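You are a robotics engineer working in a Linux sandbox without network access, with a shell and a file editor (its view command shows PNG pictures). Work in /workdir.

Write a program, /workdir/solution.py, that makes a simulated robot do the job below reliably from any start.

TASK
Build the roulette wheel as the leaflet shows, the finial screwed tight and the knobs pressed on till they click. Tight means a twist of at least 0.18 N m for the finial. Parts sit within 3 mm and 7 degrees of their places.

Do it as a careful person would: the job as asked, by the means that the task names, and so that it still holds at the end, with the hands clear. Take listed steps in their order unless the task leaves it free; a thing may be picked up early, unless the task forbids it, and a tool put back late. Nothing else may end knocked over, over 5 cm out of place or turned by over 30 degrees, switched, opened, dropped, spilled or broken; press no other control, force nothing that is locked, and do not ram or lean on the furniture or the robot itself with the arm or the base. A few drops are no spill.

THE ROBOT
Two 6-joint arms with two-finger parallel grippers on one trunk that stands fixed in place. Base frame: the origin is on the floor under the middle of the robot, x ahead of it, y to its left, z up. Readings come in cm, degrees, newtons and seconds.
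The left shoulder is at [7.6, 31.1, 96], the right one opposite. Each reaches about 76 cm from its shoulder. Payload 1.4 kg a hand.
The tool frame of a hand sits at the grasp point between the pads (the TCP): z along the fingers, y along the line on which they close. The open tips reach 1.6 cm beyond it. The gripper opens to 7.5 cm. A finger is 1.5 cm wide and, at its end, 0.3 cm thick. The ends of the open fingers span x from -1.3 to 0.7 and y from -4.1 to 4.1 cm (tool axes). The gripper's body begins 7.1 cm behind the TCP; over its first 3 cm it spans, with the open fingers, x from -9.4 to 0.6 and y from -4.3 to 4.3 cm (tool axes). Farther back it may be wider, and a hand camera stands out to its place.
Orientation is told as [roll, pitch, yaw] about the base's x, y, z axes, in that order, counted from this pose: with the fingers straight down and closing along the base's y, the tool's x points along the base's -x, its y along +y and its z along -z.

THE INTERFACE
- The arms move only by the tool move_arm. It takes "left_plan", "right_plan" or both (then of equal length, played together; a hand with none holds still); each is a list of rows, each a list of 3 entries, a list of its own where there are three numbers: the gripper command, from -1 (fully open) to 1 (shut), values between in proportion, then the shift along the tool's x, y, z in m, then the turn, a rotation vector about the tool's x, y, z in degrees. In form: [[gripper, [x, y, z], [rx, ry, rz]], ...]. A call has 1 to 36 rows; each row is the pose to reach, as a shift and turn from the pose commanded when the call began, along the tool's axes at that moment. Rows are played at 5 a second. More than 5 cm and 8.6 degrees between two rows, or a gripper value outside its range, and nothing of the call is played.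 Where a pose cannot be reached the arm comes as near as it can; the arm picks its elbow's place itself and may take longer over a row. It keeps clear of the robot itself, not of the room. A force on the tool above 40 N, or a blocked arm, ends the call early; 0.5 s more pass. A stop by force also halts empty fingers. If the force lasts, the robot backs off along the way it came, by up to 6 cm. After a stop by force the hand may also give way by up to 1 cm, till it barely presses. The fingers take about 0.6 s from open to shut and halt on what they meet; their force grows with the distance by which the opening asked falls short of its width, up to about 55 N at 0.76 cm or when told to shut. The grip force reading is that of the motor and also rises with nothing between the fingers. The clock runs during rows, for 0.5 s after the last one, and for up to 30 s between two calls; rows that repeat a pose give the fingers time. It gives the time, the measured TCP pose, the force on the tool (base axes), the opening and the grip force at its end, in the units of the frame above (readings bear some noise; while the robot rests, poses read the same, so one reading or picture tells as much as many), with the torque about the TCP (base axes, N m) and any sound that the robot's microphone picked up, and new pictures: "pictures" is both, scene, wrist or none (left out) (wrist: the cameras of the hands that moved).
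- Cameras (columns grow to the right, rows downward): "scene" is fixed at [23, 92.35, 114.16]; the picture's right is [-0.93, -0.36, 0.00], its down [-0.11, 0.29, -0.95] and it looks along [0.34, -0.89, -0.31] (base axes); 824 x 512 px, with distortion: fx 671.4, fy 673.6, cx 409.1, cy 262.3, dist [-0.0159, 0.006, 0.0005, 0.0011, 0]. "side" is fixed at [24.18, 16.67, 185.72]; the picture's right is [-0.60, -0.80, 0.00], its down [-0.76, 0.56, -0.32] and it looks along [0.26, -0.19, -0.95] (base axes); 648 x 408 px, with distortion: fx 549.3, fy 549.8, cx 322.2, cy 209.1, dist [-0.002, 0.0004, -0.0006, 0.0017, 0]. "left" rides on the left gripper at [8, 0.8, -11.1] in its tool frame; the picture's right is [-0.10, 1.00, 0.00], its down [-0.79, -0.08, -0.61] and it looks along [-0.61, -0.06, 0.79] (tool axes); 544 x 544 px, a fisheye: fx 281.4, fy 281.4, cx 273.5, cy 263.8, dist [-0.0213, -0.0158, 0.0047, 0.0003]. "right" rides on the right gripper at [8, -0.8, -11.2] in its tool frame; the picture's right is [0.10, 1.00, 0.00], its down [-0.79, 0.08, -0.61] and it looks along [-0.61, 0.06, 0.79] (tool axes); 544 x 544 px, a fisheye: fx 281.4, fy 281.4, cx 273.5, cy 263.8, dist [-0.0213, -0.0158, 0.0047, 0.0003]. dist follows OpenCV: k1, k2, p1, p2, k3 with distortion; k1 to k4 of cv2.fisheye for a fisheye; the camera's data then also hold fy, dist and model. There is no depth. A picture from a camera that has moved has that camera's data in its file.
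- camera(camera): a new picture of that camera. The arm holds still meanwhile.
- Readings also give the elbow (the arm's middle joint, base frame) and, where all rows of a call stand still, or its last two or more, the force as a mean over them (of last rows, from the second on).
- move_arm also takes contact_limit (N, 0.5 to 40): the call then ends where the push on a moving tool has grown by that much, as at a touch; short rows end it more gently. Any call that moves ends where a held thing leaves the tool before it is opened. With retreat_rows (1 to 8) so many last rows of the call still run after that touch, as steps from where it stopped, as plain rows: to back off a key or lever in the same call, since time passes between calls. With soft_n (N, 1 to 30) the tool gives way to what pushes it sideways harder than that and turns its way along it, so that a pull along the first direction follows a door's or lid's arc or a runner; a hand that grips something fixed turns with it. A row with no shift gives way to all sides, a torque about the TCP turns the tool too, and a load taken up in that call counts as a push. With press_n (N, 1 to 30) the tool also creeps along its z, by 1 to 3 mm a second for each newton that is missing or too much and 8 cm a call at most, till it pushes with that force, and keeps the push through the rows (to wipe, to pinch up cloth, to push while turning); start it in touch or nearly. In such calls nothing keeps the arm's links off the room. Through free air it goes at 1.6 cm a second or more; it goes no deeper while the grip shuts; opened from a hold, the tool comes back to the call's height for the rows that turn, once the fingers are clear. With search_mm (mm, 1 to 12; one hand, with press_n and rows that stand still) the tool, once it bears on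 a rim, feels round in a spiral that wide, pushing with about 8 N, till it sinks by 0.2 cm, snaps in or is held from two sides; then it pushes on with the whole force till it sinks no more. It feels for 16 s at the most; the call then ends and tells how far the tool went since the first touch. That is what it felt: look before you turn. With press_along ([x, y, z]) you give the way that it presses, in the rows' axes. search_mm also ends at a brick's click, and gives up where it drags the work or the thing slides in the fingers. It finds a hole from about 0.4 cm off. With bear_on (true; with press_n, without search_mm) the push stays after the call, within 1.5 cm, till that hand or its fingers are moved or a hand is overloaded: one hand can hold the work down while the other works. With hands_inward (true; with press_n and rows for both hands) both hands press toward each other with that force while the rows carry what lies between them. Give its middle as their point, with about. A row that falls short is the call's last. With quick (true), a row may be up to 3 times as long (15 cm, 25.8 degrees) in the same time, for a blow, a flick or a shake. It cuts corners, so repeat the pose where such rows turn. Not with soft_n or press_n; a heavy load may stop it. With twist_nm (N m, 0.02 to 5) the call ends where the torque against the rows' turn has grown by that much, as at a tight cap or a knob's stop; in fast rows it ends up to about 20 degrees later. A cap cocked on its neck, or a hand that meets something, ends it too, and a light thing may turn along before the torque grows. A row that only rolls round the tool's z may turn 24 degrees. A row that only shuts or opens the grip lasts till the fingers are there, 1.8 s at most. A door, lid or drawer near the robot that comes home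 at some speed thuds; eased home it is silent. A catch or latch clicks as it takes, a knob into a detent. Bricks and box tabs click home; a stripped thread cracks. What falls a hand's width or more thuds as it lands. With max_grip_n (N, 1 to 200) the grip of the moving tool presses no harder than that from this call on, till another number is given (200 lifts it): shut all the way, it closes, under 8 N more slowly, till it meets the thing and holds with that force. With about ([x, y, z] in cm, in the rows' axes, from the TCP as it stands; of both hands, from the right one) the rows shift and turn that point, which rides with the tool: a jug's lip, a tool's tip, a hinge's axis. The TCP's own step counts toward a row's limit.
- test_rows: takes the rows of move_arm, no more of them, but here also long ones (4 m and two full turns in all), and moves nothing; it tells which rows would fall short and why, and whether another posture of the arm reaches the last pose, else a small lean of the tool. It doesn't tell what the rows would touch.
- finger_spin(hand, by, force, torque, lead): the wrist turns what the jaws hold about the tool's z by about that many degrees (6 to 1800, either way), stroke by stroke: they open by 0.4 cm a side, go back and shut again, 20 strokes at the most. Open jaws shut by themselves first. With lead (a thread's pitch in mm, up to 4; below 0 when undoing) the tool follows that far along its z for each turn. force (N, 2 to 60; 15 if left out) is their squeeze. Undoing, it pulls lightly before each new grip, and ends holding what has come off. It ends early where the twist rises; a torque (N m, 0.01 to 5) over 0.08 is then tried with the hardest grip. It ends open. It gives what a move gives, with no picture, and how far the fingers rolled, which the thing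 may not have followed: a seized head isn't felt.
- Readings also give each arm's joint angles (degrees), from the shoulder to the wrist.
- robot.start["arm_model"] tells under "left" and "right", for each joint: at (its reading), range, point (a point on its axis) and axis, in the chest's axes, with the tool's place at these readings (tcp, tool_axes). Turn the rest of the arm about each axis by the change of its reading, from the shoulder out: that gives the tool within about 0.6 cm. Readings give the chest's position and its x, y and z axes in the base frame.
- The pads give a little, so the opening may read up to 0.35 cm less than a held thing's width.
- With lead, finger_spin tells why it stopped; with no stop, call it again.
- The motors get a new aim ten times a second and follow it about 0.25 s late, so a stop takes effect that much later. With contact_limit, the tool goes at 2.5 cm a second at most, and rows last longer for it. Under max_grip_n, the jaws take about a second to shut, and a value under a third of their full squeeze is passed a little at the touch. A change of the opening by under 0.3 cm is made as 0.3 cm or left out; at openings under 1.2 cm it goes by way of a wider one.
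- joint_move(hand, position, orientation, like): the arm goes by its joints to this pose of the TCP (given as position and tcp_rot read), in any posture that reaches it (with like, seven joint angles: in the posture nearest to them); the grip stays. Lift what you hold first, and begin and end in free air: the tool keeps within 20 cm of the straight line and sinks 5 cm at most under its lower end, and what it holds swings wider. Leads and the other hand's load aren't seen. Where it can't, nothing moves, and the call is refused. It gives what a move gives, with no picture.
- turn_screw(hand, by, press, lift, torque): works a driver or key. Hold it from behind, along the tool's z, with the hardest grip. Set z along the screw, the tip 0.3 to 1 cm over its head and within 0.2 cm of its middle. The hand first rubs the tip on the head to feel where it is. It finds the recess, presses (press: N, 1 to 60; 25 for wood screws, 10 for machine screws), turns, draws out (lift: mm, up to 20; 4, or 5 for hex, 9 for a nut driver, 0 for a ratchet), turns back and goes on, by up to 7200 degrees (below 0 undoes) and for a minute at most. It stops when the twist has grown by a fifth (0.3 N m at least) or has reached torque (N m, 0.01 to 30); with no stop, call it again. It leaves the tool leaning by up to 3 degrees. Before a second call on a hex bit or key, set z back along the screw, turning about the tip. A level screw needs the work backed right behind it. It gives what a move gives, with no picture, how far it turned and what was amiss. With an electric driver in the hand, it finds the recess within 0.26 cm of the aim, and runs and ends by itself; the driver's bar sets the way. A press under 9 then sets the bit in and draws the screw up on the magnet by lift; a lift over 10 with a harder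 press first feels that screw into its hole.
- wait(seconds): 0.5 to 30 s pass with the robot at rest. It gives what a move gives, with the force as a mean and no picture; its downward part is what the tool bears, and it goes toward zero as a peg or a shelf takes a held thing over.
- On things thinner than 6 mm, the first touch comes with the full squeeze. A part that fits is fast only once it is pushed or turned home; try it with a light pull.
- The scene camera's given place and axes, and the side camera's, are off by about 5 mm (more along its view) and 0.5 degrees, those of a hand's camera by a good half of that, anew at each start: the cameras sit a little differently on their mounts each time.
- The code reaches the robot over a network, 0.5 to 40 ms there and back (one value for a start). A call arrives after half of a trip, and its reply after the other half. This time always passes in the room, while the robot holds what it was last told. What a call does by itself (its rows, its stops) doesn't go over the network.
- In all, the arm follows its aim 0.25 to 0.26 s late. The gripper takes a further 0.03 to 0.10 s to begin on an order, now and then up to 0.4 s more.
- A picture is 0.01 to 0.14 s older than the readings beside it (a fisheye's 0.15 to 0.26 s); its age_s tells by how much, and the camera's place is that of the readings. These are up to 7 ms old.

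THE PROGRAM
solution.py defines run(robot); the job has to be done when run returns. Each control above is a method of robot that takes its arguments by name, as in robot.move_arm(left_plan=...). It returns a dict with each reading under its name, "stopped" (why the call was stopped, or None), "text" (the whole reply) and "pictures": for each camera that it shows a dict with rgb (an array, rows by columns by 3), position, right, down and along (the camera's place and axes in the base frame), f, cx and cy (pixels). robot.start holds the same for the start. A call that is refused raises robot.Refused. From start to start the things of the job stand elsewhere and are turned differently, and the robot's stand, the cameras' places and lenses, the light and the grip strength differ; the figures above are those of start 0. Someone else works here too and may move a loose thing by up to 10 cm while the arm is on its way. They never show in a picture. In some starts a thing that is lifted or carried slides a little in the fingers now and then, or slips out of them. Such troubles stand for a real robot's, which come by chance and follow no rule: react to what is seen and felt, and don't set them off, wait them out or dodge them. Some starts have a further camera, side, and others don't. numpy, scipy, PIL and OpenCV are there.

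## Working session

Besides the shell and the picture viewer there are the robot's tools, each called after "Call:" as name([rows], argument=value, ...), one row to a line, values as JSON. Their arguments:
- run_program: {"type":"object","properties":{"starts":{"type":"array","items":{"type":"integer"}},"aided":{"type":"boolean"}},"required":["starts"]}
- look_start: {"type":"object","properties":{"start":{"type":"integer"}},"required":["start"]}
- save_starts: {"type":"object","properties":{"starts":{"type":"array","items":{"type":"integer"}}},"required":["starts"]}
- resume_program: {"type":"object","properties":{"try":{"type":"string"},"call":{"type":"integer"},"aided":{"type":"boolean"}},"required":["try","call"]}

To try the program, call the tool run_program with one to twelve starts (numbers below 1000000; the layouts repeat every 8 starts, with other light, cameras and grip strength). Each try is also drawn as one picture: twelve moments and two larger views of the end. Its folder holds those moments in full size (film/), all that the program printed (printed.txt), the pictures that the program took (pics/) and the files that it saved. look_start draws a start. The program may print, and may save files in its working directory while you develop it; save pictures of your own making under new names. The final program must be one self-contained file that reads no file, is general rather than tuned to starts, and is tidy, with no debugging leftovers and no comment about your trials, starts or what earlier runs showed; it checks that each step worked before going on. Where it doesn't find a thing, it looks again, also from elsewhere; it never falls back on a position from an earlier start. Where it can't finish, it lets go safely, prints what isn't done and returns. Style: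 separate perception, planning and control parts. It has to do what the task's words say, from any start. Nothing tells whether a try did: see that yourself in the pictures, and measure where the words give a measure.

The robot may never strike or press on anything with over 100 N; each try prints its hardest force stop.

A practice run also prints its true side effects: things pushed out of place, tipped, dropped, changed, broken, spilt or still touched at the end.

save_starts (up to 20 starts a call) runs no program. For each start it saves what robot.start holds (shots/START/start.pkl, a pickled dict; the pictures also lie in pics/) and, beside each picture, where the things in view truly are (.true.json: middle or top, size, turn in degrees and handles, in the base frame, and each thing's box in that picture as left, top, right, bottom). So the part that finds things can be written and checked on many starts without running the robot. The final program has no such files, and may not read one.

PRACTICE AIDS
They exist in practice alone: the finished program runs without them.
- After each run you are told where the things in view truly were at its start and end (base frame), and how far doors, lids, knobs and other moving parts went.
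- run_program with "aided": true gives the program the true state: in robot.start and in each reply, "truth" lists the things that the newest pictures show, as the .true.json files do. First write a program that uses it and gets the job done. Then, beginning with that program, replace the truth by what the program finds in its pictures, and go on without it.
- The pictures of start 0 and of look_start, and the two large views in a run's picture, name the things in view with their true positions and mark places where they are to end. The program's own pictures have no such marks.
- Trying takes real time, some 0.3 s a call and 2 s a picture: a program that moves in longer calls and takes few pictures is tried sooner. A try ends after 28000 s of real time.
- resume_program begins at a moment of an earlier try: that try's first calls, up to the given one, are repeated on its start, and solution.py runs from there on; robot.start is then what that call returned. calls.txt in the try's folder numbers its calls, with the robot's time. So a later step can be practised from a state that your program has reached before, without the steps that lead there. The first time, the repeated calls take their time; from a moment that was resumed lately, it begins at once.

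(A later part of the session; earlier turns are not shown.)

```bash
cd /workdir; cat src/30_* src/35_*
```

```text
# ======================================================================================
# Perception
# ======================================================================================

class View:
    """A picture of a hand's fisheye camera; pose is where that camera is believed to be."""

    ORIENTATIONS = 8

    def __init__(self, picture, pose):
        self.rgb, self.pose = picture["rgb"], pose
        self.focal = np.array([picture["f"], picture.get("fy", picture["f"])])
        self.centre = np.array([picture["cx"], picture["cy"]])
        self.lens = np.array(picture["dist"], float)
        self.hand, self.blockers, self.cloth = None, [], None

    @property
    def eye(self):
        return self.pose[:3, 3]

    def _bend(self, angle):
        square = np.minimum(angle * angle, 2.5)
        return 1 + square * (self.lens[0] + square * (self.lens[1] + square * (self.lens[2] + square * self.lens[3])))

    def project(self, points):
        local = localise(self.pose, points)
        across = np.hypot(local[..., 0], local[..., 1]) + 1e-12
        angle = np.arctan2(across, local[..., 2])
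        return local[..., :2] * (angle * self._bend(angle) / across)[..., None] * self.focal + self.centre

    def rays(self, pixels):
        offset = (np.asarray(pixels, float) - self.centre) / self.focal
        bent = np.linalg.norm(offset, axis=-1) + 1e-12
        angle = bent
        for _ in range(6):
            angle = bent / self._bend(angle)
        local = np.concatenate([offset * (np.sin(angle) / bent)[..., None], np.cos(angle)[..., None]], axis=-1)
        return local @ self.pose[:3, :3].T

    def on_level(self, pixels, height):
        rays = self.rays(pixels)
        return self.eye + rays * ((height - self.eye[2]) / np.minimum(rays[..., 2], -0.02))[..., None]

    def shows(self, points, blockers=()):
        """Which points lie in the picture, above the hand's body and behind no blocker."""
        pixels = self.project(points)
        offset = pixels - self.centre
        seen = (np.linalg.norm(offset, axis=1) < 1.02 * self.focal[0]) & (offset[:, 1] < 0.3 * self.focal[1])
        seen &= (pixels > 4).all(axis=1) & (pixels[:, 0] < self.rgb.shape[1] - 5)
        for shape, pose, margin in itertools.chain(self.blockers, blockers):
            if seen.any():
                seen[seen] = ~shape.cuts(localise(pose, points[seen]), localise(pose, self.eye), margin)
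        return seen

    @cached_property
    def tones(self):
        """Lightness, redness and yellowness, each relative to the brightness round about."""
        smooth = cv2.GaussianBlur(self.rgb.astype(np.float32), (0, 0), 0.6)
        mix = np.float32([[1 / 3, 1 / 3, 1 / 3], [1.5, -1.5, 0], [0.75, 0.75, -1.5]])
        return cv2.transform(smooth, mix), cv2.GaussianBlur(smooth.mean(axis=2), (0, 0), 3) + 12

    @cached_property
    def edge_maps(self):
        """For each orientation, from 0 to 255, how surely an edge with that normal passes by each pixel."""
        tones, level = self.tones
        across, down = (cv2.Sobel(tones, cv2.CV_32F, *order, scale=1 / 8) / level[..., None]
                        for order in ((1, 0), (0, 1)))
        uneven, skew = (across ** 2 - down ** 2).sum(axis=2), 2 * (across * down).sum(axis=2)
        uneven, skew = (cv2.GaussianBlur(part, (0, 0), 0.7) for part in (uneven, skew))
        size = np.hypot(uneven, skew) + 1e-9
        strength = size / (size + 0.05 ** 2)
        strength *= np.sqrt(size / cv2.dilate(size, np.ones((5, 5), np.uint8)))
        angles = np.arange(self.ORIENTATIONS) * 2 * math.pi / self.ORIENTATIONS
        return np.array([np.uint8(255 * strength * np.maximum((uneven * math.cos(a) + skew * math.sin(a)) / size, 0) ** 3)
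                         for a in angles])

    def hues(self):
        """Red and blue relative to green, and green itself, all as logarithms."""
        logs = np.log(cv2.GaussianBlur(self.rgb.astype(np.float32), (0, 0), 0.9) + 8)
        return cv2.transform(logs, np.float32([[1, -1, 0], [0, -1, 1], [0, 1, 0]]))

    @cached_property
    def oddness(self):
        """From 0 to 1, how unlike the table top round about each pixel is."""
        hues = self.hues()
        coarse = cv2.resize(hues, None, fx=0.25, fy=0.25, interpolation=cv2.INTER_AREA)
        usual = np.float32([*self.cloth, 0])
        for _ in range(4):
            like = np.exp(-np.square(coarse[..., :2] - usual[:2]).sum(axis=2, keepdims=True) / 0.012) + 1e-12
            usual = (like * coarse).sum(axis=(0, 1)) / like.sum()
            usual[:2] = np.clip(usual[:2], self.cloth - 0.08, self.cloth + 0.08)
        like = np.exp(-np.square(coarse[..., :2] - usual[:2]).sum(axis=2) / 0.025)
        local = cv2.GaussianBlur(like[..., None] * coarse, (0, 0), 5) + 0.02 * usual
        local /= cv2.GaussianBlur(like, (0, 0), 5)[..., None] + 0.02
        local[..., :2] = np.clip(local[..., :2], usual[:2] - 0.07, usual[:2] + 0.07)
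        change = hues - cv2.resize(local, hues.shape[1::-1])
        far = np.square(change[..., :2] / 0.13).sum(axis=2) + np.square(np.maximum(change[..., 2], 0) / 0.35)
        return np.float32(far ** 2 / (1 + far ** 2))

    def crossings(self, pixels, normals, steps, reach):
        """The offsets and strengths of the four strongest edges along each normal."""
        pace = 0.5 if reach < 6 else 1.0
        offsets = np.arange(-reach - 1, reach + 1.01, pace)
        line = pixels[:, None] + normals[:, None] * offsets[:, None]
        sideways = 1.2 * normals[:, None, ::-1] * (-1, 1)
        tones, level = self.tones
        profile = sum(sample(tones, line + k * sideways) for k in (-1, 0, 1)) / 3
        slope = (profile[:, 2:] - profile[:, :-2]) / (2 * pace)
        strength = np.linalg.norm(slope, axis=2) * ((slope * steps[:, None]).sum(axis=2) >= 0)
        before, peak, after = strength[:, :-2], strength[:, 1:-1], strength[:, 2:]
        places = offsets[2:-2] + pace * 0.5 * (before - after) / np.minimum(before - 2 * peak + after, -1e-9)
        peak = peak * ((peak > before) & (peak >= after)) / sample(level, line[:, 2:-2])
        best = np.argsort(-peak, axis=1)[:, :4]
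        return np.take_along_axis(places, best, 1), np.take_along_axis(peak, best, 1)


def sample(image, pixels, blend=cv2.INTER_CUBIC):
    pixels = pixels.astype(np.float32)
    return cv2.remap(image, pixels[..., 0], pixels[..., 1], blend, borderMode=cv2.BORDER_REPLICATE)


class Outline:
    """The edges of a shape at a pose as they would show in a view."""

    def __init__(self, view, shape, pose, blockers=()):
        spacing = 3.0 * length(view.eye - pose[:3, 3]) / view.focal[0]
        rows = shape.edges(localise(pose, view.eye), spacing)
        points = carry(pose, rows[:, :3])
        seen = view.shows(points, blockers)
        self.share = seen.mean()
        self.view, self.pose, self.rows, self.points = view, pose, rows[seen], points[seen]
        self.pixels = view.project(self.points)
        tangents = unit(view.project(self.points + 0.01 * self.rows[:, 3:6] @ pose[:3, :3].T) - self.pixels)
        self.normals = tangents[:, ::-1] * (-1, 1)

    def __len__(self):
        return len(self.points)

    def slopes(self):
        """How each pixel moves with a nudge of the pose: an array of points x 2 x 6."""
        by_shift = np.stack([self.view.project(self.points + 1e-3 * axis) - self.pixels for axis in np.eye(3)], 2) * 1e3
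        lever = (self.points - self.pose[:3, 3])[:, None]
        return np.concatenate([by_shift, np.cross(lever, by_shift)], axis=2)

    def best_shift(self, reach):
        """The shift in the picture at which the outline lies best on edges, and how well."""
        maps = self.view.edge_maps
        count, rows, columns = maps.shape
        kinds = np.round(np.arctan2(self.normals[:, 1], self.normals[:, 0]) / math.pi * count).astype(int) % count
        total = np.zeros((2 * reach + 1,) * 2, np.float32)
        for kind, (u, v) in zip(kinds, np.round(self.pixels).astype(int) - reach):
            patch = maps[kind, max(v, 0):v + len(total), max(u, 0):u + len(total)]
            top, left = max(-v, 0), max(-u, 0)
            total[top:top + patch.shape[0], left:left + patch.shape[1]] += patch
        total = cv2.GaussianBlur(total, (0, 0), 0.8) / (255 * len(self))
        offsets = np.arange(-reach, reach + 1)
        total *= 1 - 0.1 * (offsets ** 2 + offsets[:, None] ** 2) / reach ** 2
        v, u = np.unravel_index(total.argmax(), total.shape)
        return np.array([u - reach, v - reach], float), float(total[v, u])


@dataclass
class Match:
    """A shape fitted to a picture. score is the share of its visible edges that were found."""
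    pose: np.ndarray
    score: float = 0.0
    share: float = 0.0
    information: np.ndarray = field(default_factory=lambda: np.zeros((6, 6)))
    outline: Outline = None
    weights: np.ndarray = None
    errors: np.ndarray = None


def search(view, shape, pose, doubt, blockers=(), yaws=(0.0,)):
    """Slides and turns the outline over the picture, as far as the doubt allows."""
    best = Match(pose)
    for yaw in yaws:
        outline = Outline(view, shape, nudged(pose, [0, 0, 0, 0, 0, yaw]), blockers)
        if len(outline) < 8:
            continue
        slope = outline.slopes().mean(axis=0)[:, :3]
        blur = slope @ doubt[:3, :3] @ slope.T
        shift, score = outline.best_shift(int(np.clip(2.5 * math.sqrt(np.linalg.eigvalsh(blur)[1]), 3, 70)))
        if score > best.score:
            best = Match(shifted(outline.pose, doubt[:3, :3] @ slope.T @ np.linalg.solve(blur, shift)), score)
    return best


def refine(view, shape, pose, doubt, blockers=(), expected=None, reaches=(5, 3, 2)):
    """Draws the outline onto the nearest edges; the doubt is about the expected pose."""
    expected = pose if expected is None else expected
    prior = np.linalg.inv(doubt)
    for reach in reaches:
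        outline = Outline(view, shape, pose, blockers)
        if len(outline) < 8:
            return Match(pose)
        slopes = np.einsum("nk,nkj->nj", outline.normals, outline.slopes())
        offsets, strengths = view.crossings(outline.pixels, outline.normals, outline.rows[:, 6:], reach)
        trust = strengths ** 2.5 / (strengths ** 2 + 0.05 ** 2) / np.sqrt(strengths.max(axis=1, keepdims=True) + 1e-9)
        pull, step = prior @ step_between(pose, expected), np.zeros(6)
        for width in np.geomspace(0.5 * reach, max(0.6, 0.2 * reach), 8):
            errors = offsets - (slopes @ step)[:, None]
            weights = trust * np.exp(-0.5 * (errors / width) ** 2)
            weights /= weights.sum(axis=1, keepdims=True) + 0.15
            weighted = slopes.T * (0.6 / width ** 2)
            information = (weighted * weights.sum(axis=1)) @ slopes
            step = np.linalg.solve(information + prior, weighted @ (weights * offsets).sum(axis=1) + pull)
        pose = nudged(pose, step)
    found = weights.sum(axis=1)
    errors = (weights * offsets).sum(axis=1) / (found + 1e-9)
    return Match(pose, float(found.mean() / 0.87), outline.share, information, outline, found, errors)


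def locate(view, shape, expected, doubt, blockers=(), yaws=(0.0,)):
    rough = search(view, shape, expected, doubt, blockers, yaws)
    return refine(view, shape, rough.pose, doubt, blockers, expected) if rough.score else rough
# ---- where the hands truly are -------------------------------------------------------

class ArmModel:
    """Turns an arm's readings into the true pose of its hand and camera, and back."""

    # Joint offsets, joint gains, sag of three joints, three link lengths, tool shift, base shift.
    DEVIATIONS = np.concatenate([[3 * DEG] * 6, [0.007] * 6, [0.6 * DEG] * 3, [0.008] * 3, [0.1] * 3, [0.2] * 3])

    def __init__(self, base, mount, lens):
        self.base, self.mount, self.lens = base, mount, lens
        self.errors = np.zeros(len(self.DEVIATIONS))
        self.cloth = None

    def hand(self, joints, errors=None):
        offsets, gains, sag, stretch, tool, base = np.split(self.errors if errors is None else errors,
                                                            (6, 12, 15, 18, 21))
        true = joints + offsets + gains * joints
        true[1:4] += sag * (math.sin(joints[1]), math.cos(joints[1] + joints[2]), math.cos(joints[1:4].sum()))
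        *points, axes = arm_points(self.base + base, true)
        return frame(points[-1] + stretch @ np.diff(points, axis=0) + axes @ (HAND_OFFSET + tool), axes)

    def joints(self, pose):
        """The readings at which the hand is truly at a pose; None if it is out of reach."""
        wanted = joints = joints_for(self.base, pose)
        for _ in range(3):
            reached = None if joints is None else joints_for(self.base, self.hand(joints))
            if reached is None:
                return None
            joints = joints + wanted - reached
        return joints

    def strain(self, joints, force, point):
        """The give of the joints when the hand pushes on a point with a force in N."""
        pose = self.hand(joints)
        slopes = np.array([step_between(pose, self.hand(joints + 1e-5 * axis)) for axis in np.eye(6)]) * 1e5
        return slopes @ np.r_[force, np.cross(point - pose[:3, 3], force)] / 100 / STIFFNESS

    def strength(self, pose, point):
        """How hard the hand can press down on a point before the robot takes the arm for blocked."""
        joints = self.joints(pose)
        aim = self.hand(joints + self.strain(joints, -10 * UP, point))
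        return 10 * MOST_GIVE / length(aim[:3, 3] - pose[:3, 3])

    def sight_fingers(self, shots):
        """Finds the camera's true place on the hand from pictures of the fingers."""
        doubt = spread(0.35, 0.35, 0.25 * DEG, 0.25 * DEG)
        prior = np.linalg.inv(doubt)
        matches = [locate(View(shot.picture, self.mount), FingerLines(shot.gap), np.eye(4), doubt) for shot in shots]
        matches = [match for match in matches if match.score > 0.55]
        if not matches:
            raise Trouble("a hand camera does not show its fingers")
        steps = np.array([step_between(np.eye(4), match.pose) for match in matches])
        usual = np.argsort(np.linalg.norm(steps - np.median(steps, axis=0), axis=1))[:max(1, len(steps) * 4 // 5)]
        total = prior + sum(matches[k].information for k in usual)
        step = np.linalg.solve(total, sum((matches[k].information + prior) @ steps[k] for k in usual))
        self.mount = inverse(nudged(np.eye(4), step)) @ self.mount


@dataclass
class Shot:
    """A picture with the readings beside it."""
    model: ArmModel
    picture: dict
    joints: np.ndarray
    gap: float
    load: tuple = None

    def view(self, past_load=True):
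        """The picture at the camera's true pose; what the hand holds may count as hiding what is behind it."""
        hand = self.model.hand(self.joints)
        view = View(self.picture, hand @ self.model.mount)
        view.hand, view.blockers = hand, [(fingers(self.gap), hand, 0.08), PLATE_IN_SIGHT]
        if self.load and past_load:
            view.blockers.append((self.load[0], hand @ self.load[1], 0.08))
        view.cloth = self.model.cloth
        return view


class Sighting:
    """The bowl as one shot shows it, relative to the hand."""

    NOISE = spread(0.06, 0.04, 0.12 * DEG, 0.16 * DEG)

    def __init__(self, shot, view, match):
        self.model, self.joints = shot.model, shot.joints
        self.hand_in_bowl = inverse(match.pose) @ view.hand
        to_hand = np.eye(6)
        to_hand[:3, 3:] = np.cross(np.eye(3), view.hand[:3, 3] - match.pose[:3, 3]).T
        own = np.linalg.inv(match.information / 5 + np.linalg.inv(spread(3, 3, 0.2, 0.2)))
        self.weight = np.linalg.inv(np.linalg.cholesky(to_hand @ own @ to_hand.T + self.NOISE))
        self.bowl = match.pose


@dataclass
class Calibration:
    errors: dict
    bowls: list
    misfits: list
    cost: float


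def calibrate(sightings, stands):
    """Fits the arms' errors so that the bowl stands still and level.

    stands numbers, for each sighting, the place where the bowl then stood. Gives the errors
    of each arm, the bowl's pose at each stand, and how badly each sighting fits.
    """
    models = list(dict.fromkeys(sighting.model for sighting in sightings))
    size, deviations = len(ArmModel.DEVIATIONS), ArmModel.DEVIATIONS
    first = [sightings[stands.index(stand)].bowl for stand in range(max(stands) + 1)]
    values = np.concatenate([model.errors / deviations for model in models]
                            + [[*bowl[:2, 3], yaw_of(bowl)] for bowl in first] + [[first[0][2, 3]]])
    free = size * len(models)
    prior = np.where(np.arange(len(values)) < free, 1.0, 1e-6)

    def misfit(sighting, own):
        hand = sighting.model.hand(sighting.joints, own[:size] * deviations)
        x, y, yaw, height = own[size:]
        seen = yaw_of(sighting.bowl)
        bowl = upright((x, y, height), seen + wrapped(yaw - seen, 90 * DEG))
        return sighting.weight @ step_between(hand, bowl @ sighting.hand_in_bowl)

    for attempt in range(4):
        normal, pull, misfits = np.diag(prior), -prior * values * (prior == 1), []
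        for sighting, stand in zip(sightings, stands):
            used = np.r_[size * models.index(sighting.model) + np.arange(size), free + 3 * stand + np.arange(3), -1]
            errors = misfit(sighting, values[used])
            slopes = np.array([misfit(sighting, values[used] + 1e-4 * axis) - errors for axis in np.eye(len(used))]) * 1e4
            weight = 1 / (1 + errors @ errors / 25) if attempt else 1
            normal[np.ix_(used, used)] += weight * slopes @ slopes.T
            pull[used] -= weight * slopes @ errors
            misfits.append(length(errors))
        values = values + np.linalg.solve(normal, pull)
    bowls = [upright((x, y, values[-1]), yaw) for x, y, yaw in values[free:-1].reshape(-1, 3)]
    errors = {model: values[size * k:size * (k + 1)] * deviations for k, model in enumerate(models)}
    cost = values[:free] @ values[:free] + 25 * np.log1p(np.square(misfits) / 25).sum()
    return Calibration(errors, bowls, misfits, cost)


def calibrate_allowing_a_move(sightings):
    """As calibrate; if the sightings disagree, the bowl may have been moved between two of them."""
    count = len(sightings)
    still = calibrate(sightings, [0] * count)
    if max(still.misfits) < 6:
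        return still
    moved = [calibrate(sightings, [0] * first + [1] * (count - first)) for first in range(1, count)]
    return min([still] + moved, key=lambda result: result.cost + 20 * len(result.bowls))


# ---- finding the bowl ----------------------------------------------------------------

def spot_bowl(view):
    """Seeks the bowl's light ring anywhere in a view, at any depth; gives its rough pose."""
    half, pace = 150, 0.012
    steps = np.arange(-half, half + 1) * pace
    rays = np.dstack([*np.meshgrid(steps, steps), -np.ones((len(steps),) * 2)])
    points = view.eye + 30 * rays
    seen = view.shows(points[::3, ::3].reshape(-1, 3)).reshape(points[::3, ::3].shape[:2]).astype(np.uint8)
    seen = cv2.erode(cv2.resize(seen, rays.shape[:2]), np.ones((5, 5), np.uint8))
    tones, level = (sample(image, view.project(points), cv2.INTER_LINEAR) for image in view.tones)
    warmth = cv2.GaussianBlur((tones[..., 0] + 0.7 * tones[..., 2]) / (level + 10), (0, 0), 1)
    slopes = [cv2.Sobel(warmth, cv2.CV_32F, *order, scale=1 / 8) for order in ((1, 0), (0, 1))]
    slopes = [part * seen / (np.hypot(*slopes) + 0.04) for part in slopes]
    best = (0.0, None)
    for depth in np.geomspace(17, 48, 28):
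        inner, outer = 9.37 / (depth + 0.45) / pace, 12.66 / depth / pace
        x, y = np.meshgrid(*[np.arange(-int(outer) - 3, int(outer) + 4, dtype=np.float32)] * 2)
        radius = np.hypot(x, y) + 1e-6
        rings = (np.exp(-(radius - inner) ** 2 / 3) / inner - np.exp(-(radius - outer) ** 2 / 3) / outer) / (38 * radius)
        score = sum(cv2.filter2D(part, -1, (rings * axis).astype(np.float32), borderType=cv2.BORDER_CONSTANT)
                    for part, axis in zip(slopes, (x, y)))
        at = np.unravel_index(score.argmax(), score.shape)
        if score[at] > best[0]:
            best = (score[at], upright(view.eye + depth * rays[at] - 4.03 * UP))
    return best


def fit_bowl(view, filled, expected, doubt, blockers=(), yaw_known=True):
    """Fits the bowl by its rings first and then by its slots, of which some may be filled."""
    slots, whole = bowl_shapes(filled)
    rough = search(view, BOWL, expected, doubt, blockers)
    pose = refine(view, BOWL, rough.pose, doubt, blockers, expected, (10, 5, 3)).pose
    turns = np.arange(-6, 7, 1.5) if yaw_known else np.arange(-45, 45, 1.5)
    outlines = [Outline(view, slots, pose @ upright((0, 0, 0), turn * DEG), blockers) for turn in turns]
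    pose = max(outlines, key=lambda outline: outline.best_shift(2)[1] if len(outline) else 0).pose
    return refine(view, whole, pose, doubt, blockers, reaches=(4, 2.5, 2))


def sight_bowl(shot, expected=None, filled=()):
    """The bowl in a shot, near where it is expected or else anywhere; None if it does not show well."""
    view, doubt = shot.view(), spread(1.5, 1.5, 4 * DEG, 0.5)
    yaw = 0.0 if expected is None else yaw_of(expected)
    for pose in [expected, None][expected is None:]:
        pose = spot_bowl(view)[1] if pose is None else pose
        if pose is not None:
            match = fit_bowl(view, filled, upright(pose[:3, 3], yaw), doubt, yaw_known=False)
            near = length(view.eye - match.pose[:3, 3]) < 60
            if match.score > 0.75 and match.share > 0.3 and near and tilt_of(match.pose) < 11 * DEG:
                return Sighting(shot, view, match)
    return None
```

```bash
cd /workdir; cat src/37_* src/39_* src/40_*
```

```text
# ---- what lies on the table ----------------------------------------------------------

def cloth_colour(views, bowl):
    """The hue of the table top, taken from round the bowl."""
    ring = carry(bowl, np.vstack([ring_edge(radius, 0, 1)[:, :3] for radius in (17, 19, 21)]))
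    hues = np.vstack([sample(view.hues(), view.project(ring)[None])[0][view.shows(ring, [(BOWL, bowl, 1.0)]), :2]
                      for view in views])
    some = hues[::1 + len(hues) // 600]
    near = np.linalg.norm(hues[:, None] - some, axis=2) < 0.08
    return hues[near[:, near.sum(axis=0).argmax()]].mean(axis=0)


def silhouette(view, shape, pose):
    """The mask of a shape in a view, and the pixel of the mask's corner."""
    lumps = [view.project(carry(pose, lump)) for lump in shape.lumps]
    corner = np.floor(np.min([lump.min(axis=0) for lump in lumps], axis=0)).astype(int)
    size = np.ceil(np.max([lump.max(axis=0) for lump in lumps], axis=0)).astype(int) - corner + 1

    def hull(pixels):
        points = cv2.convexHull(np.round((pixels - corner + 0.25) * 32).astype(np.int32))
        return cv2.fillConvexPoly(np.zeros(size[::-1] * 2, np.uint8), points, 1, shift=4)

    mask = np.max([hull(lump) for lump in lumps], axis=0)
    if shape.bore:
        mask -= np.min([mask] + [hull(view.project(carry(pose, end))) for end in shape.bore], axis=0)
    return cv2.resize(mask.astype(np.float32), size, interpolation=cv2.INTER_AREA), corner


def cover(view, shape, pose, play=0.0):
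    """Lays a silhouette, with some play, on what is not table.

    Gives the area in cm2 that this explains, less the table it would hide, and its share of the silhouette.
    """
    mask, corner = silhouette(view, shape, pose)
    scale = view.focal[0] / length(view.eye - pose[:3, 3])
    reach = round(play * scale)
    size = np.add(mask.shape[::-1], 2 * reach)
    patch = cv2.getRectSubPix(view.oddness, size, corner - reach + (size - 1) / 2)
    gain = float(cv2.matchTemplate(2 * patch - 1, mask, cv2.TM_CCORR).max())
    return gain / scale ** 2, gain / mask.sum()


class TableMap:
    """The table from above, as most views agree on it."""

    PACE, CORNER, SIZE = 0.25, np.array([14.0, -84.0]), (304, 672)

    def __init__(self, views, height, blockers):
        self.height = height
        self.points = self.place(np.dstack(np.meshgrid(*map(np.arange, self.SIZE))))
        layers = np.array([self._layer(view, blockers) for view in views], np.float32)
        count = np.isfinite(layers).sum(axis=0)
        self.seen = count > 0
        self.odd = np.take_along_axis(np.sort(layers, axis=0), (0.4 * count).astype(int)[None], 0)[0]
        self.odd[~self.seen] = 0.5
        self.bare = self.odd < 0.4
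        wide = cv2.morphologyEx(self.bare.astype(np.uint8), cv2.MORPH_OPEN, disc(2.5 / self.PACE))
        _, labels, stats, _ = cv2.connectedComponentsWithStats(wide)
        areas = stats[1:, cv2.CC_STAT_AREA]
        top = np.zeros_like(wide)
        if len(areas):
            large = np.isin(labels, 1 + np.flatnonzero(areas > 0.15 * areas.max())).astype(np.uint8)
            cv2.fillConvexPoly(top, cv2.convexHull(cv2.findNonZero(large)), 1)
        self.top = top > 0

    def place(self, cells):
        level = self.CORNER + self.PACE * np.asarray(cells)
        return np.concatenate([level, np.full_like(level[..., :1], self.height)], axis=-1)

    def _layer(self, view, blockers):
        points = self.points + 0.5 * UP
        coarse = points[2::4, 2::4]
        seen = np.linalg.norm(coarse - view.eye, axis=2) < 62
        seen[seen] = view.shows(coarse[seen], blockers)
        seen = cv2.resize(seen.astype(np.uint8), self.SIZE, interpolation=cv2.INTER_NEAREST) > 0
        return np.where(seen, sample(view.oddness, view.project(points), cv2.INTER_LINEAR), np.inf)

    def under(self, shape, pose, margin):
        """The cells below a shape."""
        mask = np.zeros(self.SIZE[::-1], np.uint8)
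        for lump in shape.lumps:
            cells = (carry(pose, lump)[:, :2] - self.CORNER) / self.PACE
            cv2.fillConvexPoly(mask, cv2.convexHull(np.round(cells).astype(np.int32)), 1)
        return cv2.dilate(mask, disc(margin / self.PACE)) > 0

    def best_fit(self, shape, yaws, taken):
        """Where the footprint of a large shape fits best; gives the pose and how well, up to 1."""
        signs = np.where(taken, 0, 2 * self.odd - 1).astype(np.float32)
        middle, half = self.points[100, 100], round((shape.extent + 3) / self.PACE)
        best = (None, -np.inf)
        for yaw in yaws:
            inner, edge, outer = (self.under(shape, upright(middle, yaw), margin)[100 - half:101 + half, 100 - half:101 + half]
                                  for margin in (0, 0.5, 1.75))
            kernel = inner / inner.sum() - (outer & ~edge) / (outer & ~edge).sum()
            fit = np.where(self.top, cv2.filter2D(signs, -1, kernel.astype(np.float32)) / 2, -1)
            at = np.unravel_index(fit.argmax(), fit.shape)
            if fit[at] > best[1]:
                best = (upright(self.points[at], yaw), float(fit[at]))
        return best

    def spots(self, taken):
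        """The middles of small patches that have bare table round them, the most marked first."""
        known = self.seen & ~taken
        marked = cv2.GaussianBlur(np.where(known, self.odd, 0).astype(np.float32), (0, 0), 0.6 / self.PACE)
        ring = disc(3.5 / self.PACE) - np.pad(disc(2.5 / self.PACE), round(1 / self.PACE))
        bare, total = (cv2.filter2D(cells.astype(np.float32), -1, ring) for cells in (known & self.bare, known))
        peaks = (marked >= cv2.dilate(marked, disc(1.3 / self.PACE))) & (marked > 0.3) & (bare > 0.55 * total + 10)
        peaks &= (cv2.dilate(self.top.astype(np.uint8), disc(1 / self.PACE)) > 0) & (self.points[..., 0] > 15.4)
        return self.points[peaks][np.argsort(-marked[peaks])]

    def screens(self, taken, centre):
        """Large things other than the parts, such as the leaflet, as tall shapes that lean away from a centre."""
        odd = cv2.morphologyEx((self.top & ~self.bare & ~taken).astype(np.uint8), cv2.MORPH_OPEN, disc(3 / self.PACE))
        count, labels = cv2.connectedComponents(odd)
        found = []
        for label in range(1, count):
            if (self.seen & (labels == label)).sum() * self.PACE ** 2 > 40:
                foot = self.place(cv2.convexHull(cv2.findNonZero((labels == label).astype(np.uint8)))[:, 0])
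                middle = foot.mean(axis=0)
                lean = 7 * direction(heading(middle - centre)) + 26 * UP
                found.append(Thing(Kind("screen", Shape([Convex(np.vstack([foot, foot + lean]) - middle)])), frame(middle)))
        return found

    def carries(self, points):
        """Which points lie over the table top."""
        cells = np.round((points[..., :2] - self.CORNER) / self.PACE).astype(int)
        inside = np.clip(cells, 0, np.subtract(self.SIZE, 1))
        return self.top[inside[..., 1], inside[..., 0]] & (cells == inside).all(axis=-1)


def disc(radius):
    return cv2.getStructuringElement(cv2.MORPH_ELLIPSE, (2 * round(radius) + 1,) * 2)


def as_blockers(things, margin=0.2):
    return [(thing.kind.shape, thing.pose, margin) for thing in things]


def best_views(views, point, blockers, count):
    """The nearest views that show all round a point."""
    round_about = point + np.array([[1.5, 0, 0], [-1.5, 0, 0], [0, 1.5, 0], [0, -1.5, 0], [0, 0, 3]])
    clear = [view for view in views if view.shows(round_about, blockers).sum() >= 4]
    return sorted(clear, key=lambda view: length(view.eye - point))[:count]


def placed(kind, pose, views, blockers):
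    """A thing near an upright pose, placed as the views that show it best agree."""
    doubt = spread(0.5, 0.15, 0.3 * DEG, 3 * DEG)
    matches = [locate(view, kind.shape, pose, doubt, blockers) for view in best_views(views, pose[:3, 3], blockers, 4)]
    steps = [step_between(pose, match.pose) for match in matches if match.score > 0.7]
    step = np.median(steps, axis=0) if steps else np.zeros(6)
    return Thing(kind, upright(pose[:3, 3] + step[:3] * (1, 1, 0), yaw_of(pose) + step[5]))


def find_things(table, views, wheel, wanted):
    """What stands on the mapped table besides the wheel: the tray, the wanted kinds of parts, and screens."""
    found = []

    def taken():
        return np.any([table.under(thing.kind.shape, thing.pose, 0.8) for thing in wheel[:1] + found], axis=0)

    for kind, yaws in ((A_ROTOR, [0]), (A_TRAY, range(0, 180, 6)), (A_CROSS, range(0, 90, 6))):
        if kind in wanted or kind is A_TRAY:
            pose, fit = table.best_fit(kind.shape, np.multiply(yaws, DEG), taken())
            note("large", kind.name, fit, pose[:2, 3])
            if fit > 0.62:
                found.append(placed(kind, pose, views, as_blockers(wheel + found)))
    found += table.screens(taken(), wheel[0].point)
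    blockers, small = as_blockers(wheel + found), [kind for kind in wanted if kind in SMALL_KINDS]
    spots, fits, sure = [], [], []
    for spot in table.spots(taken()):
        best = best_views(views, spot, blockers, 4)
        if best and all(length(spot - other) > 2.2 for other in spots):
            gains, shares = np.array([np.mean([cover(view, shape, upright(spot), 0.8) for view in best], axis=0)
                                      for shape in [kind.shape for kind in SMALL_KINDS] + [OVERSIZE]]).T
            note("spot", spot[:2], len(best), gains, shares)
            if shares[gains.argmax()] > 0.35 and shares[-1] < 0.45:
                spots.append(spot)
                sure.append(len(best) > 1)
                fits.append([max(gains[k], 0) / gains.max() + 0.5 * shares[k] + 0.25 * min(len(best), 3)
                             for k in map(SMALL_KINDS.index, small)])
    named = dict(zip(*linear_sum_assignment(np.reshape(fits, (len(spots), len(small))), maximize=True)))
    return found + [placed(small[named[k]], upright(spot), views, blockers) if k in named
                    else Thing(A_STRANGER, upright(spot)) for k, spot in enumerate(spots) if k in named or sure[k]]
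# ---- what is known, and keeping track of it ------------------------------------------

class Missing(Trouble):
    """A thing is not where it was believed to be."""

    def __init__(self, thing, how="is not where it was"):
        super().__init__(f"the {thing.kind.name} {how}")
        self.thing = thing


class World:
    """The table and the things on it. The wheel is the bowl with all that has been fitted to it."""

    def __init__(self):
        self.height, self.table = -np.inf, None
        self.bowl, self.things = None, []
        self.finial_tight = False

    @property
    def wheel(self):
        return [thing for thing in self.things if thing.root is self.bowl]

    def fitted(self, kind):
        return [thing for thing in self.wheel if thing.kind is kind]

    def loose(self, kind):
        return [thing for thing in self.things if thing.kind is kind and thing.root is not self.bowl]

    def still_to_fit(self):
        return [kind for kind in LEAFLET_ORDER for _ in range(len(kind.seats) - len(self.fitted(kind)))]

    def is_filled(self, kind, seat):
        return any(apart(seat, thing.place) < 1 for thing in self.fitted(kind))

    def open_seats(self, kind):
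        return [Thing(kind, seat, self.fitted(kind.base)[0]) for seat in kind.seats if not self.is_filled(kind, seat)]

    def empty_holes(self):
        """The holes of the tray that have no deflector."""
        return [Thing(A_DEFLECTOR, hole, tray) for tray in self.loose(A_TRAY) for hole in TRAY_HOLES
                if all(part.on is not tray or apart(part.place, hole) > 1 for part in self.loose(A_DEFLECTOR))]

    def homes(self, kind):
        return self.open_seats(kind) + (self.empty_holes() if kind is A_DEFLECTOR else [])

    def filled(self, kind):
        """The numbers of the seats that have got a part of a kind."""
        return tuple(k for k, seat in enumerate(kind.seats) if self.is_filled(kind, seat))

    def blockers(self, thing):
        """The shapes that may hide a thing."""
        near = [other for other in self.things if other is not thing
                and length(other.point - thing.point) < other.kind.shape.extent + thing.kind.shape.extent + 8]
        if thing is self.bowl:
            near = [other for other in near if other.kind is not A_DEFLECTOR]
        return [(other.kind.shape, other.pose, -0.05 if other is thing.on else 0.03) for other in near]

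    def take_stock(self, shots):
        """Maps the table anew and lists what stands on it beside the wheel."""
        wheel, wanted, views = self.wheel, self.still_to_fit(), [shot.view() for shot in shots]
        self.table = TableMap(views, self.height, as_blockers(wheel, 0.5))
        found = find_things(self.table, views, wheel, wanted)
        trays = [thing for thing in found if thing.kind is A_TRAY]
        holes = [part.place for part in self.loose(A_DEFLECTOR) if part.on] if self.loose(A_TRAY) else TRAY_HOLES
        for old, new in zip(self.loose(A_TRAY), trays):
            new.place = upright(new.point, yaw_of(old.pose) + wrapped(yaw_of(new.pose) - yaw_of(old.pose), math.pi))
        self.things = wheel + found + [Thing(A_DEFLECTOR, hole, tray) for tray in trays for hole in holes
                                       if A_DEFLECTOR in wanted]
        note("stock", [(thing.kind.name[:3], *thing.point[:2].round(1).tolist()) for thing in found])


class Tracker:
    """The pose of a thing, made surer by every view in which it is found."""

    DRIFT = spread(0.03, 0.03, 0.1 * DEG, 0.1 * DEG)

    def __init__(self, world, thing, doubt, pose=None):
        self.world, self.thing, self.doubt = world, thing, doubt
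        self.pose = thing.pose if pose is None else pose
        self.sightings = 0

    def match(self, view, blockers, yaws):
        if self.thing is self.world.bowl:
            return fit_bowl(view, self.world.filled(A_DEFLECTOR), self.pose, self.doubt, blockers)
        return locate(view, self.thing.kind.shape, self.pose, self.doubt, blockers, yaws)

    def update(self, view, yaws=(0.0,), quiet=False):
        """Gives False if the thing should show in the view and does not; a faint match only bears out earlier ones."""
        blockers, self.doubt = self.world.blockers(self.thing), self.doubt + self.DRIFT
        if Outline(view, self.thing.kind.shape, self.pose, blockers).share < 0.15:
            note("hidden", self.thing.kind.name, quiet=quiet)
            return True
        match = self.match(view, blockers, yaws)
        note("see", self.thing.kind.name, match.score, match.share, step_between(self.pose, match.pose) / np.repeat([1, DEG], 3), quiet=quiet)
        if match.score < 0.7:
            return self.sightings > 0 and (match.score > 0.52 or match.share < 0.3)
        self.pose, self.doubt = match.pose, np.linalg.inv(np.linalg.inv(self.doubt) + match.information)
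        self.sightings += 1
        return True


@dataclass
class Grip:
    """A part in a hand, gripped across some width. taken is its place in the hand at first, pose as last seen."""
    kind: Kind
    width: float
    taken: np.ndarray
    pose: np.ndarray
    home: Thing
    setbacks: int = 0

    def update(self, view):
        """Looks for the part between the fingers, where it may have slid; gives False if it is not to be seen there."""
        expected, axes, shape = view.hand @ self.taken, view.hand[:3, :3], self.kind.shape
        if Outline(view, shape, expected).share < 0.15:
            return True
        firm = locate(view, shape, expected, spread_in(axes, [0.1, 0.1, 0.1, 1 * DEG, 2 * DEG, 1 * DEG]))
        note("held", firm.score, firm.share, step_between(self.taken, inverse(view.hand) @ firm.pose) / np.repeat([1, DEG], 3))
        doubt = spread_in(axes, [0.25, 0.05, 0.25, 1 * DEG, 5 * DEG, 1 * DEG]) + spread(0, 0.3, 0, 0)
        starts = [nudged(expected, np.r_[0, 0, 0, turn * DEG * axes[:, 1]]) for turn in (0, -10, 10)]
        slid = [locate(view, shape, start, doubt) for start in starts if firm.score < 0.8]
        match = max([firm] + [match for match, odds in zip(slid, (0.12, 0.16, 0.16)) if match.score > firm.score + odds],
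                    key=lambda match: match.score)
        if match.score < 0.6:
            return False
        self.pose = inverse(view.hand) @ match.pose
        if match is not firm or length(match.pose[:3, 3] - expected[:3, 3]) > 0.2:
            note("SLID", match.score, match.share, step_between(self.taken, self.pose) / np.repeat([1, DEG], 3))
            self.taken = self.pose
        return True
# ---- parts that have gone astray -------------------------------------------------------

class Ground:
    """The surfaces round a point on which a part may have come to lie: table, bowl, rotor and tray."""

    PACE, REACH = 0.25, 17.0

    def __init__(self, world, centre):
        self.world, steps = world, np.arange(-self.REACH, self.REACH, self.PACE)
        self.points = np.dstack([*np.meshgrid(centre[0] + steps, centre[1] + steps),
                                 np.full((len(steps),) * 2, world.height)])
        self.supports = [thing for thing in world.things if thing.kind in (A_BOWL, A_ROTOR, A_TRAY)]
        self.owners = np.full(self.points.shape[:2], -1)
        for (number, thing), level in itertools.product(enumerate(self.supports), np.arange(0.05, 6, 0.1)):
            inside = thing.kind.shape.distance(localise(thing.pose, self.points) * (1, 1, 0) + level * UP) <= 0
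            inside &= thing.point[2] + level > self.points[..., 2]
            self.points[inside, 2], self.owners[inside] = thing.point[2] + level + 0.05, number

    def _layer(self, view):
        """From 0 to 1, how unlike its surface each point looks in a view; NaN where it does not show."""
        known = [thing for thing in self.world.things if thing.kind is not A_STRANGER]
        blockers = [(thing.kind.shape, thing.pose, 0.1 if thing in self.supports else 0.35) for thing in known]
        seen = view.shows(self.points.reshape(-1, 3) + 0.25 * UP, blockers).reshape(self.owners.shape)
        pixels = view.project(self.points)
        odd, hues = (sample(image, pixels, cv2.INTER_LINEAR) for image in (view.oddness, view.hues()))
        for number, thing in enumerate(self.supports):
            own = seen & (self.owners == number)
            radii = np.linalg.norm((self.points[own] - thing.point)[:, :2], axis=1) * (thing.kind is not A_TRAY)
            odd[own] = unlike_the_rest(hues[own], self.points[own], radii)
        return np.where(seen & ((self.owners >= 0) | self.world.table.carries(self.points)), odd, np.nan)

    def spots(self, views):
        """The points at which the views agree that something unknown lies, the most marked first."""
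        layers = np.array([self._layer(view) for view in views]).reshape(-1, *self.owners.shape)
        self.odd = odd = np.nansum(layers, axis=0) / (np.isfinite(layers).sum(axis=0) + 0.7)
        marked = cv2.GaussianBlur(odd, (0, 0), 0.5 / self.PACE) - cv2.GaussianBlur(odd, (0, 0), 3 / self.PACE)
        peaks = (marked >= cv2.dilate(marked, disc(2 / self.PACE))) & (marked > 0.15)
        note("marks", np.c_[self.points[peaks], marked[peaks]][np.argsort(-marked[peaks])][:5].round(2).tolist())
        return self.points[peaks][np.argsort(-marked[peaks])]


def unlike_the_rest(hues, points, radii):
    """From 0 to 1, how rare the hue of each point of a round surface is elsewhere at about its radius."""
    far, rings = np.zeros(len(hues)), np.round(radii * 2) / 2
    for ring in np.unique(rings):
        own, pool = rings == ring, np.flatnonzero(np.abs(radii - ring) < 0.6)
        pool = pool[::1 + len(pool) // 300]
        misfits = np.square((hues[own, None] - hues[pool]) / (0.1, 0.1, 0.35)).sum(axis=2)
        misfits[np.linalg.norm(points[own, None] - points[pool], axis=2) < 2.5] = np.inf
        far[own] = np.nan_to_num(np.sort(misfits, axis=1)[:, len(pool) // 30], posinf=0)
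    return far ** 2 / (1 + far ** 2)


def fit_in_views(world, views, thing, doubt):
    """Fits a thing to several views at once; gives its pose and how well the views bear that out."""
    tracker = Tracker(world, thing, doubt)
    for view in views * 2:
        tracker.update(view, quiet=True)
    matches = [locate(view, thing.kind.shape, tracker.pose, spread(0.15, 0.1, DEG, DEG), world.blockers(thing))
               for view in views]
    shares = [match.share + 1e-6 for match in matches]
    return tracker.pose, np.average([match.score for match in matches], weights=shares) * min(1, 2.5 * max(shares))


def is_at_home(world, views, home):
    """Whether some views show a part sitting in a seat or in a hole of the tray."""
    pose, score = fit_in_views(world, views, home, spread(0.3, 0.2, 3 * DEG, 3 * DEG))
    step = step_between(home.pose, pose)
    note("home", home.kind.name, score, step / np.repeat([1, DEG], 3))
    play = 1.8 if home.kind is A_FINIAL else 1.0
    return score > 0.72 and length(step[:2]) < 0.6 and abs(step[2]) < 0.4 * play and tilt_of(pose) < 7 * DEG * play


def fit_stray(world, views, kind, spot):
    """A part of a kind, standing or lying near a spot as best explains some views; None if it is not there."""
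    doubt, fits = spread(0.5, 0.2, 6 * DEG, 8 * DEG), []
    blockers = world.blockers(Thing(kind, frame(spot)))
    for axes in (np.eye(3), *kind.falls):
        poses = [kind.resting(spot, rot_z(yaw * DEG) @ axes) for yaw in range(0, 360, 15)]
        poses.sort(key=lambda pose: -sum(search(view, kind.shape, pose, doubt, blockers).score for view in views))
        fits += [fit_in_views(world, views, Thing(kind, pose), doubt) for pose in poses[:4]]
    pose, score = max(fits, key=lambda fit: fit[1])
    note("stray", kind.name, spot, pose[:3, 3], pose[:3, 2], np.array([fit[1] for fit in fits]))
    if score < 0.7:
        return None
    return Thing(kind, pose if tilt_of(pose) > 7 * DEG else upright(pose[:3, 3], yaw_of(pose)))
```

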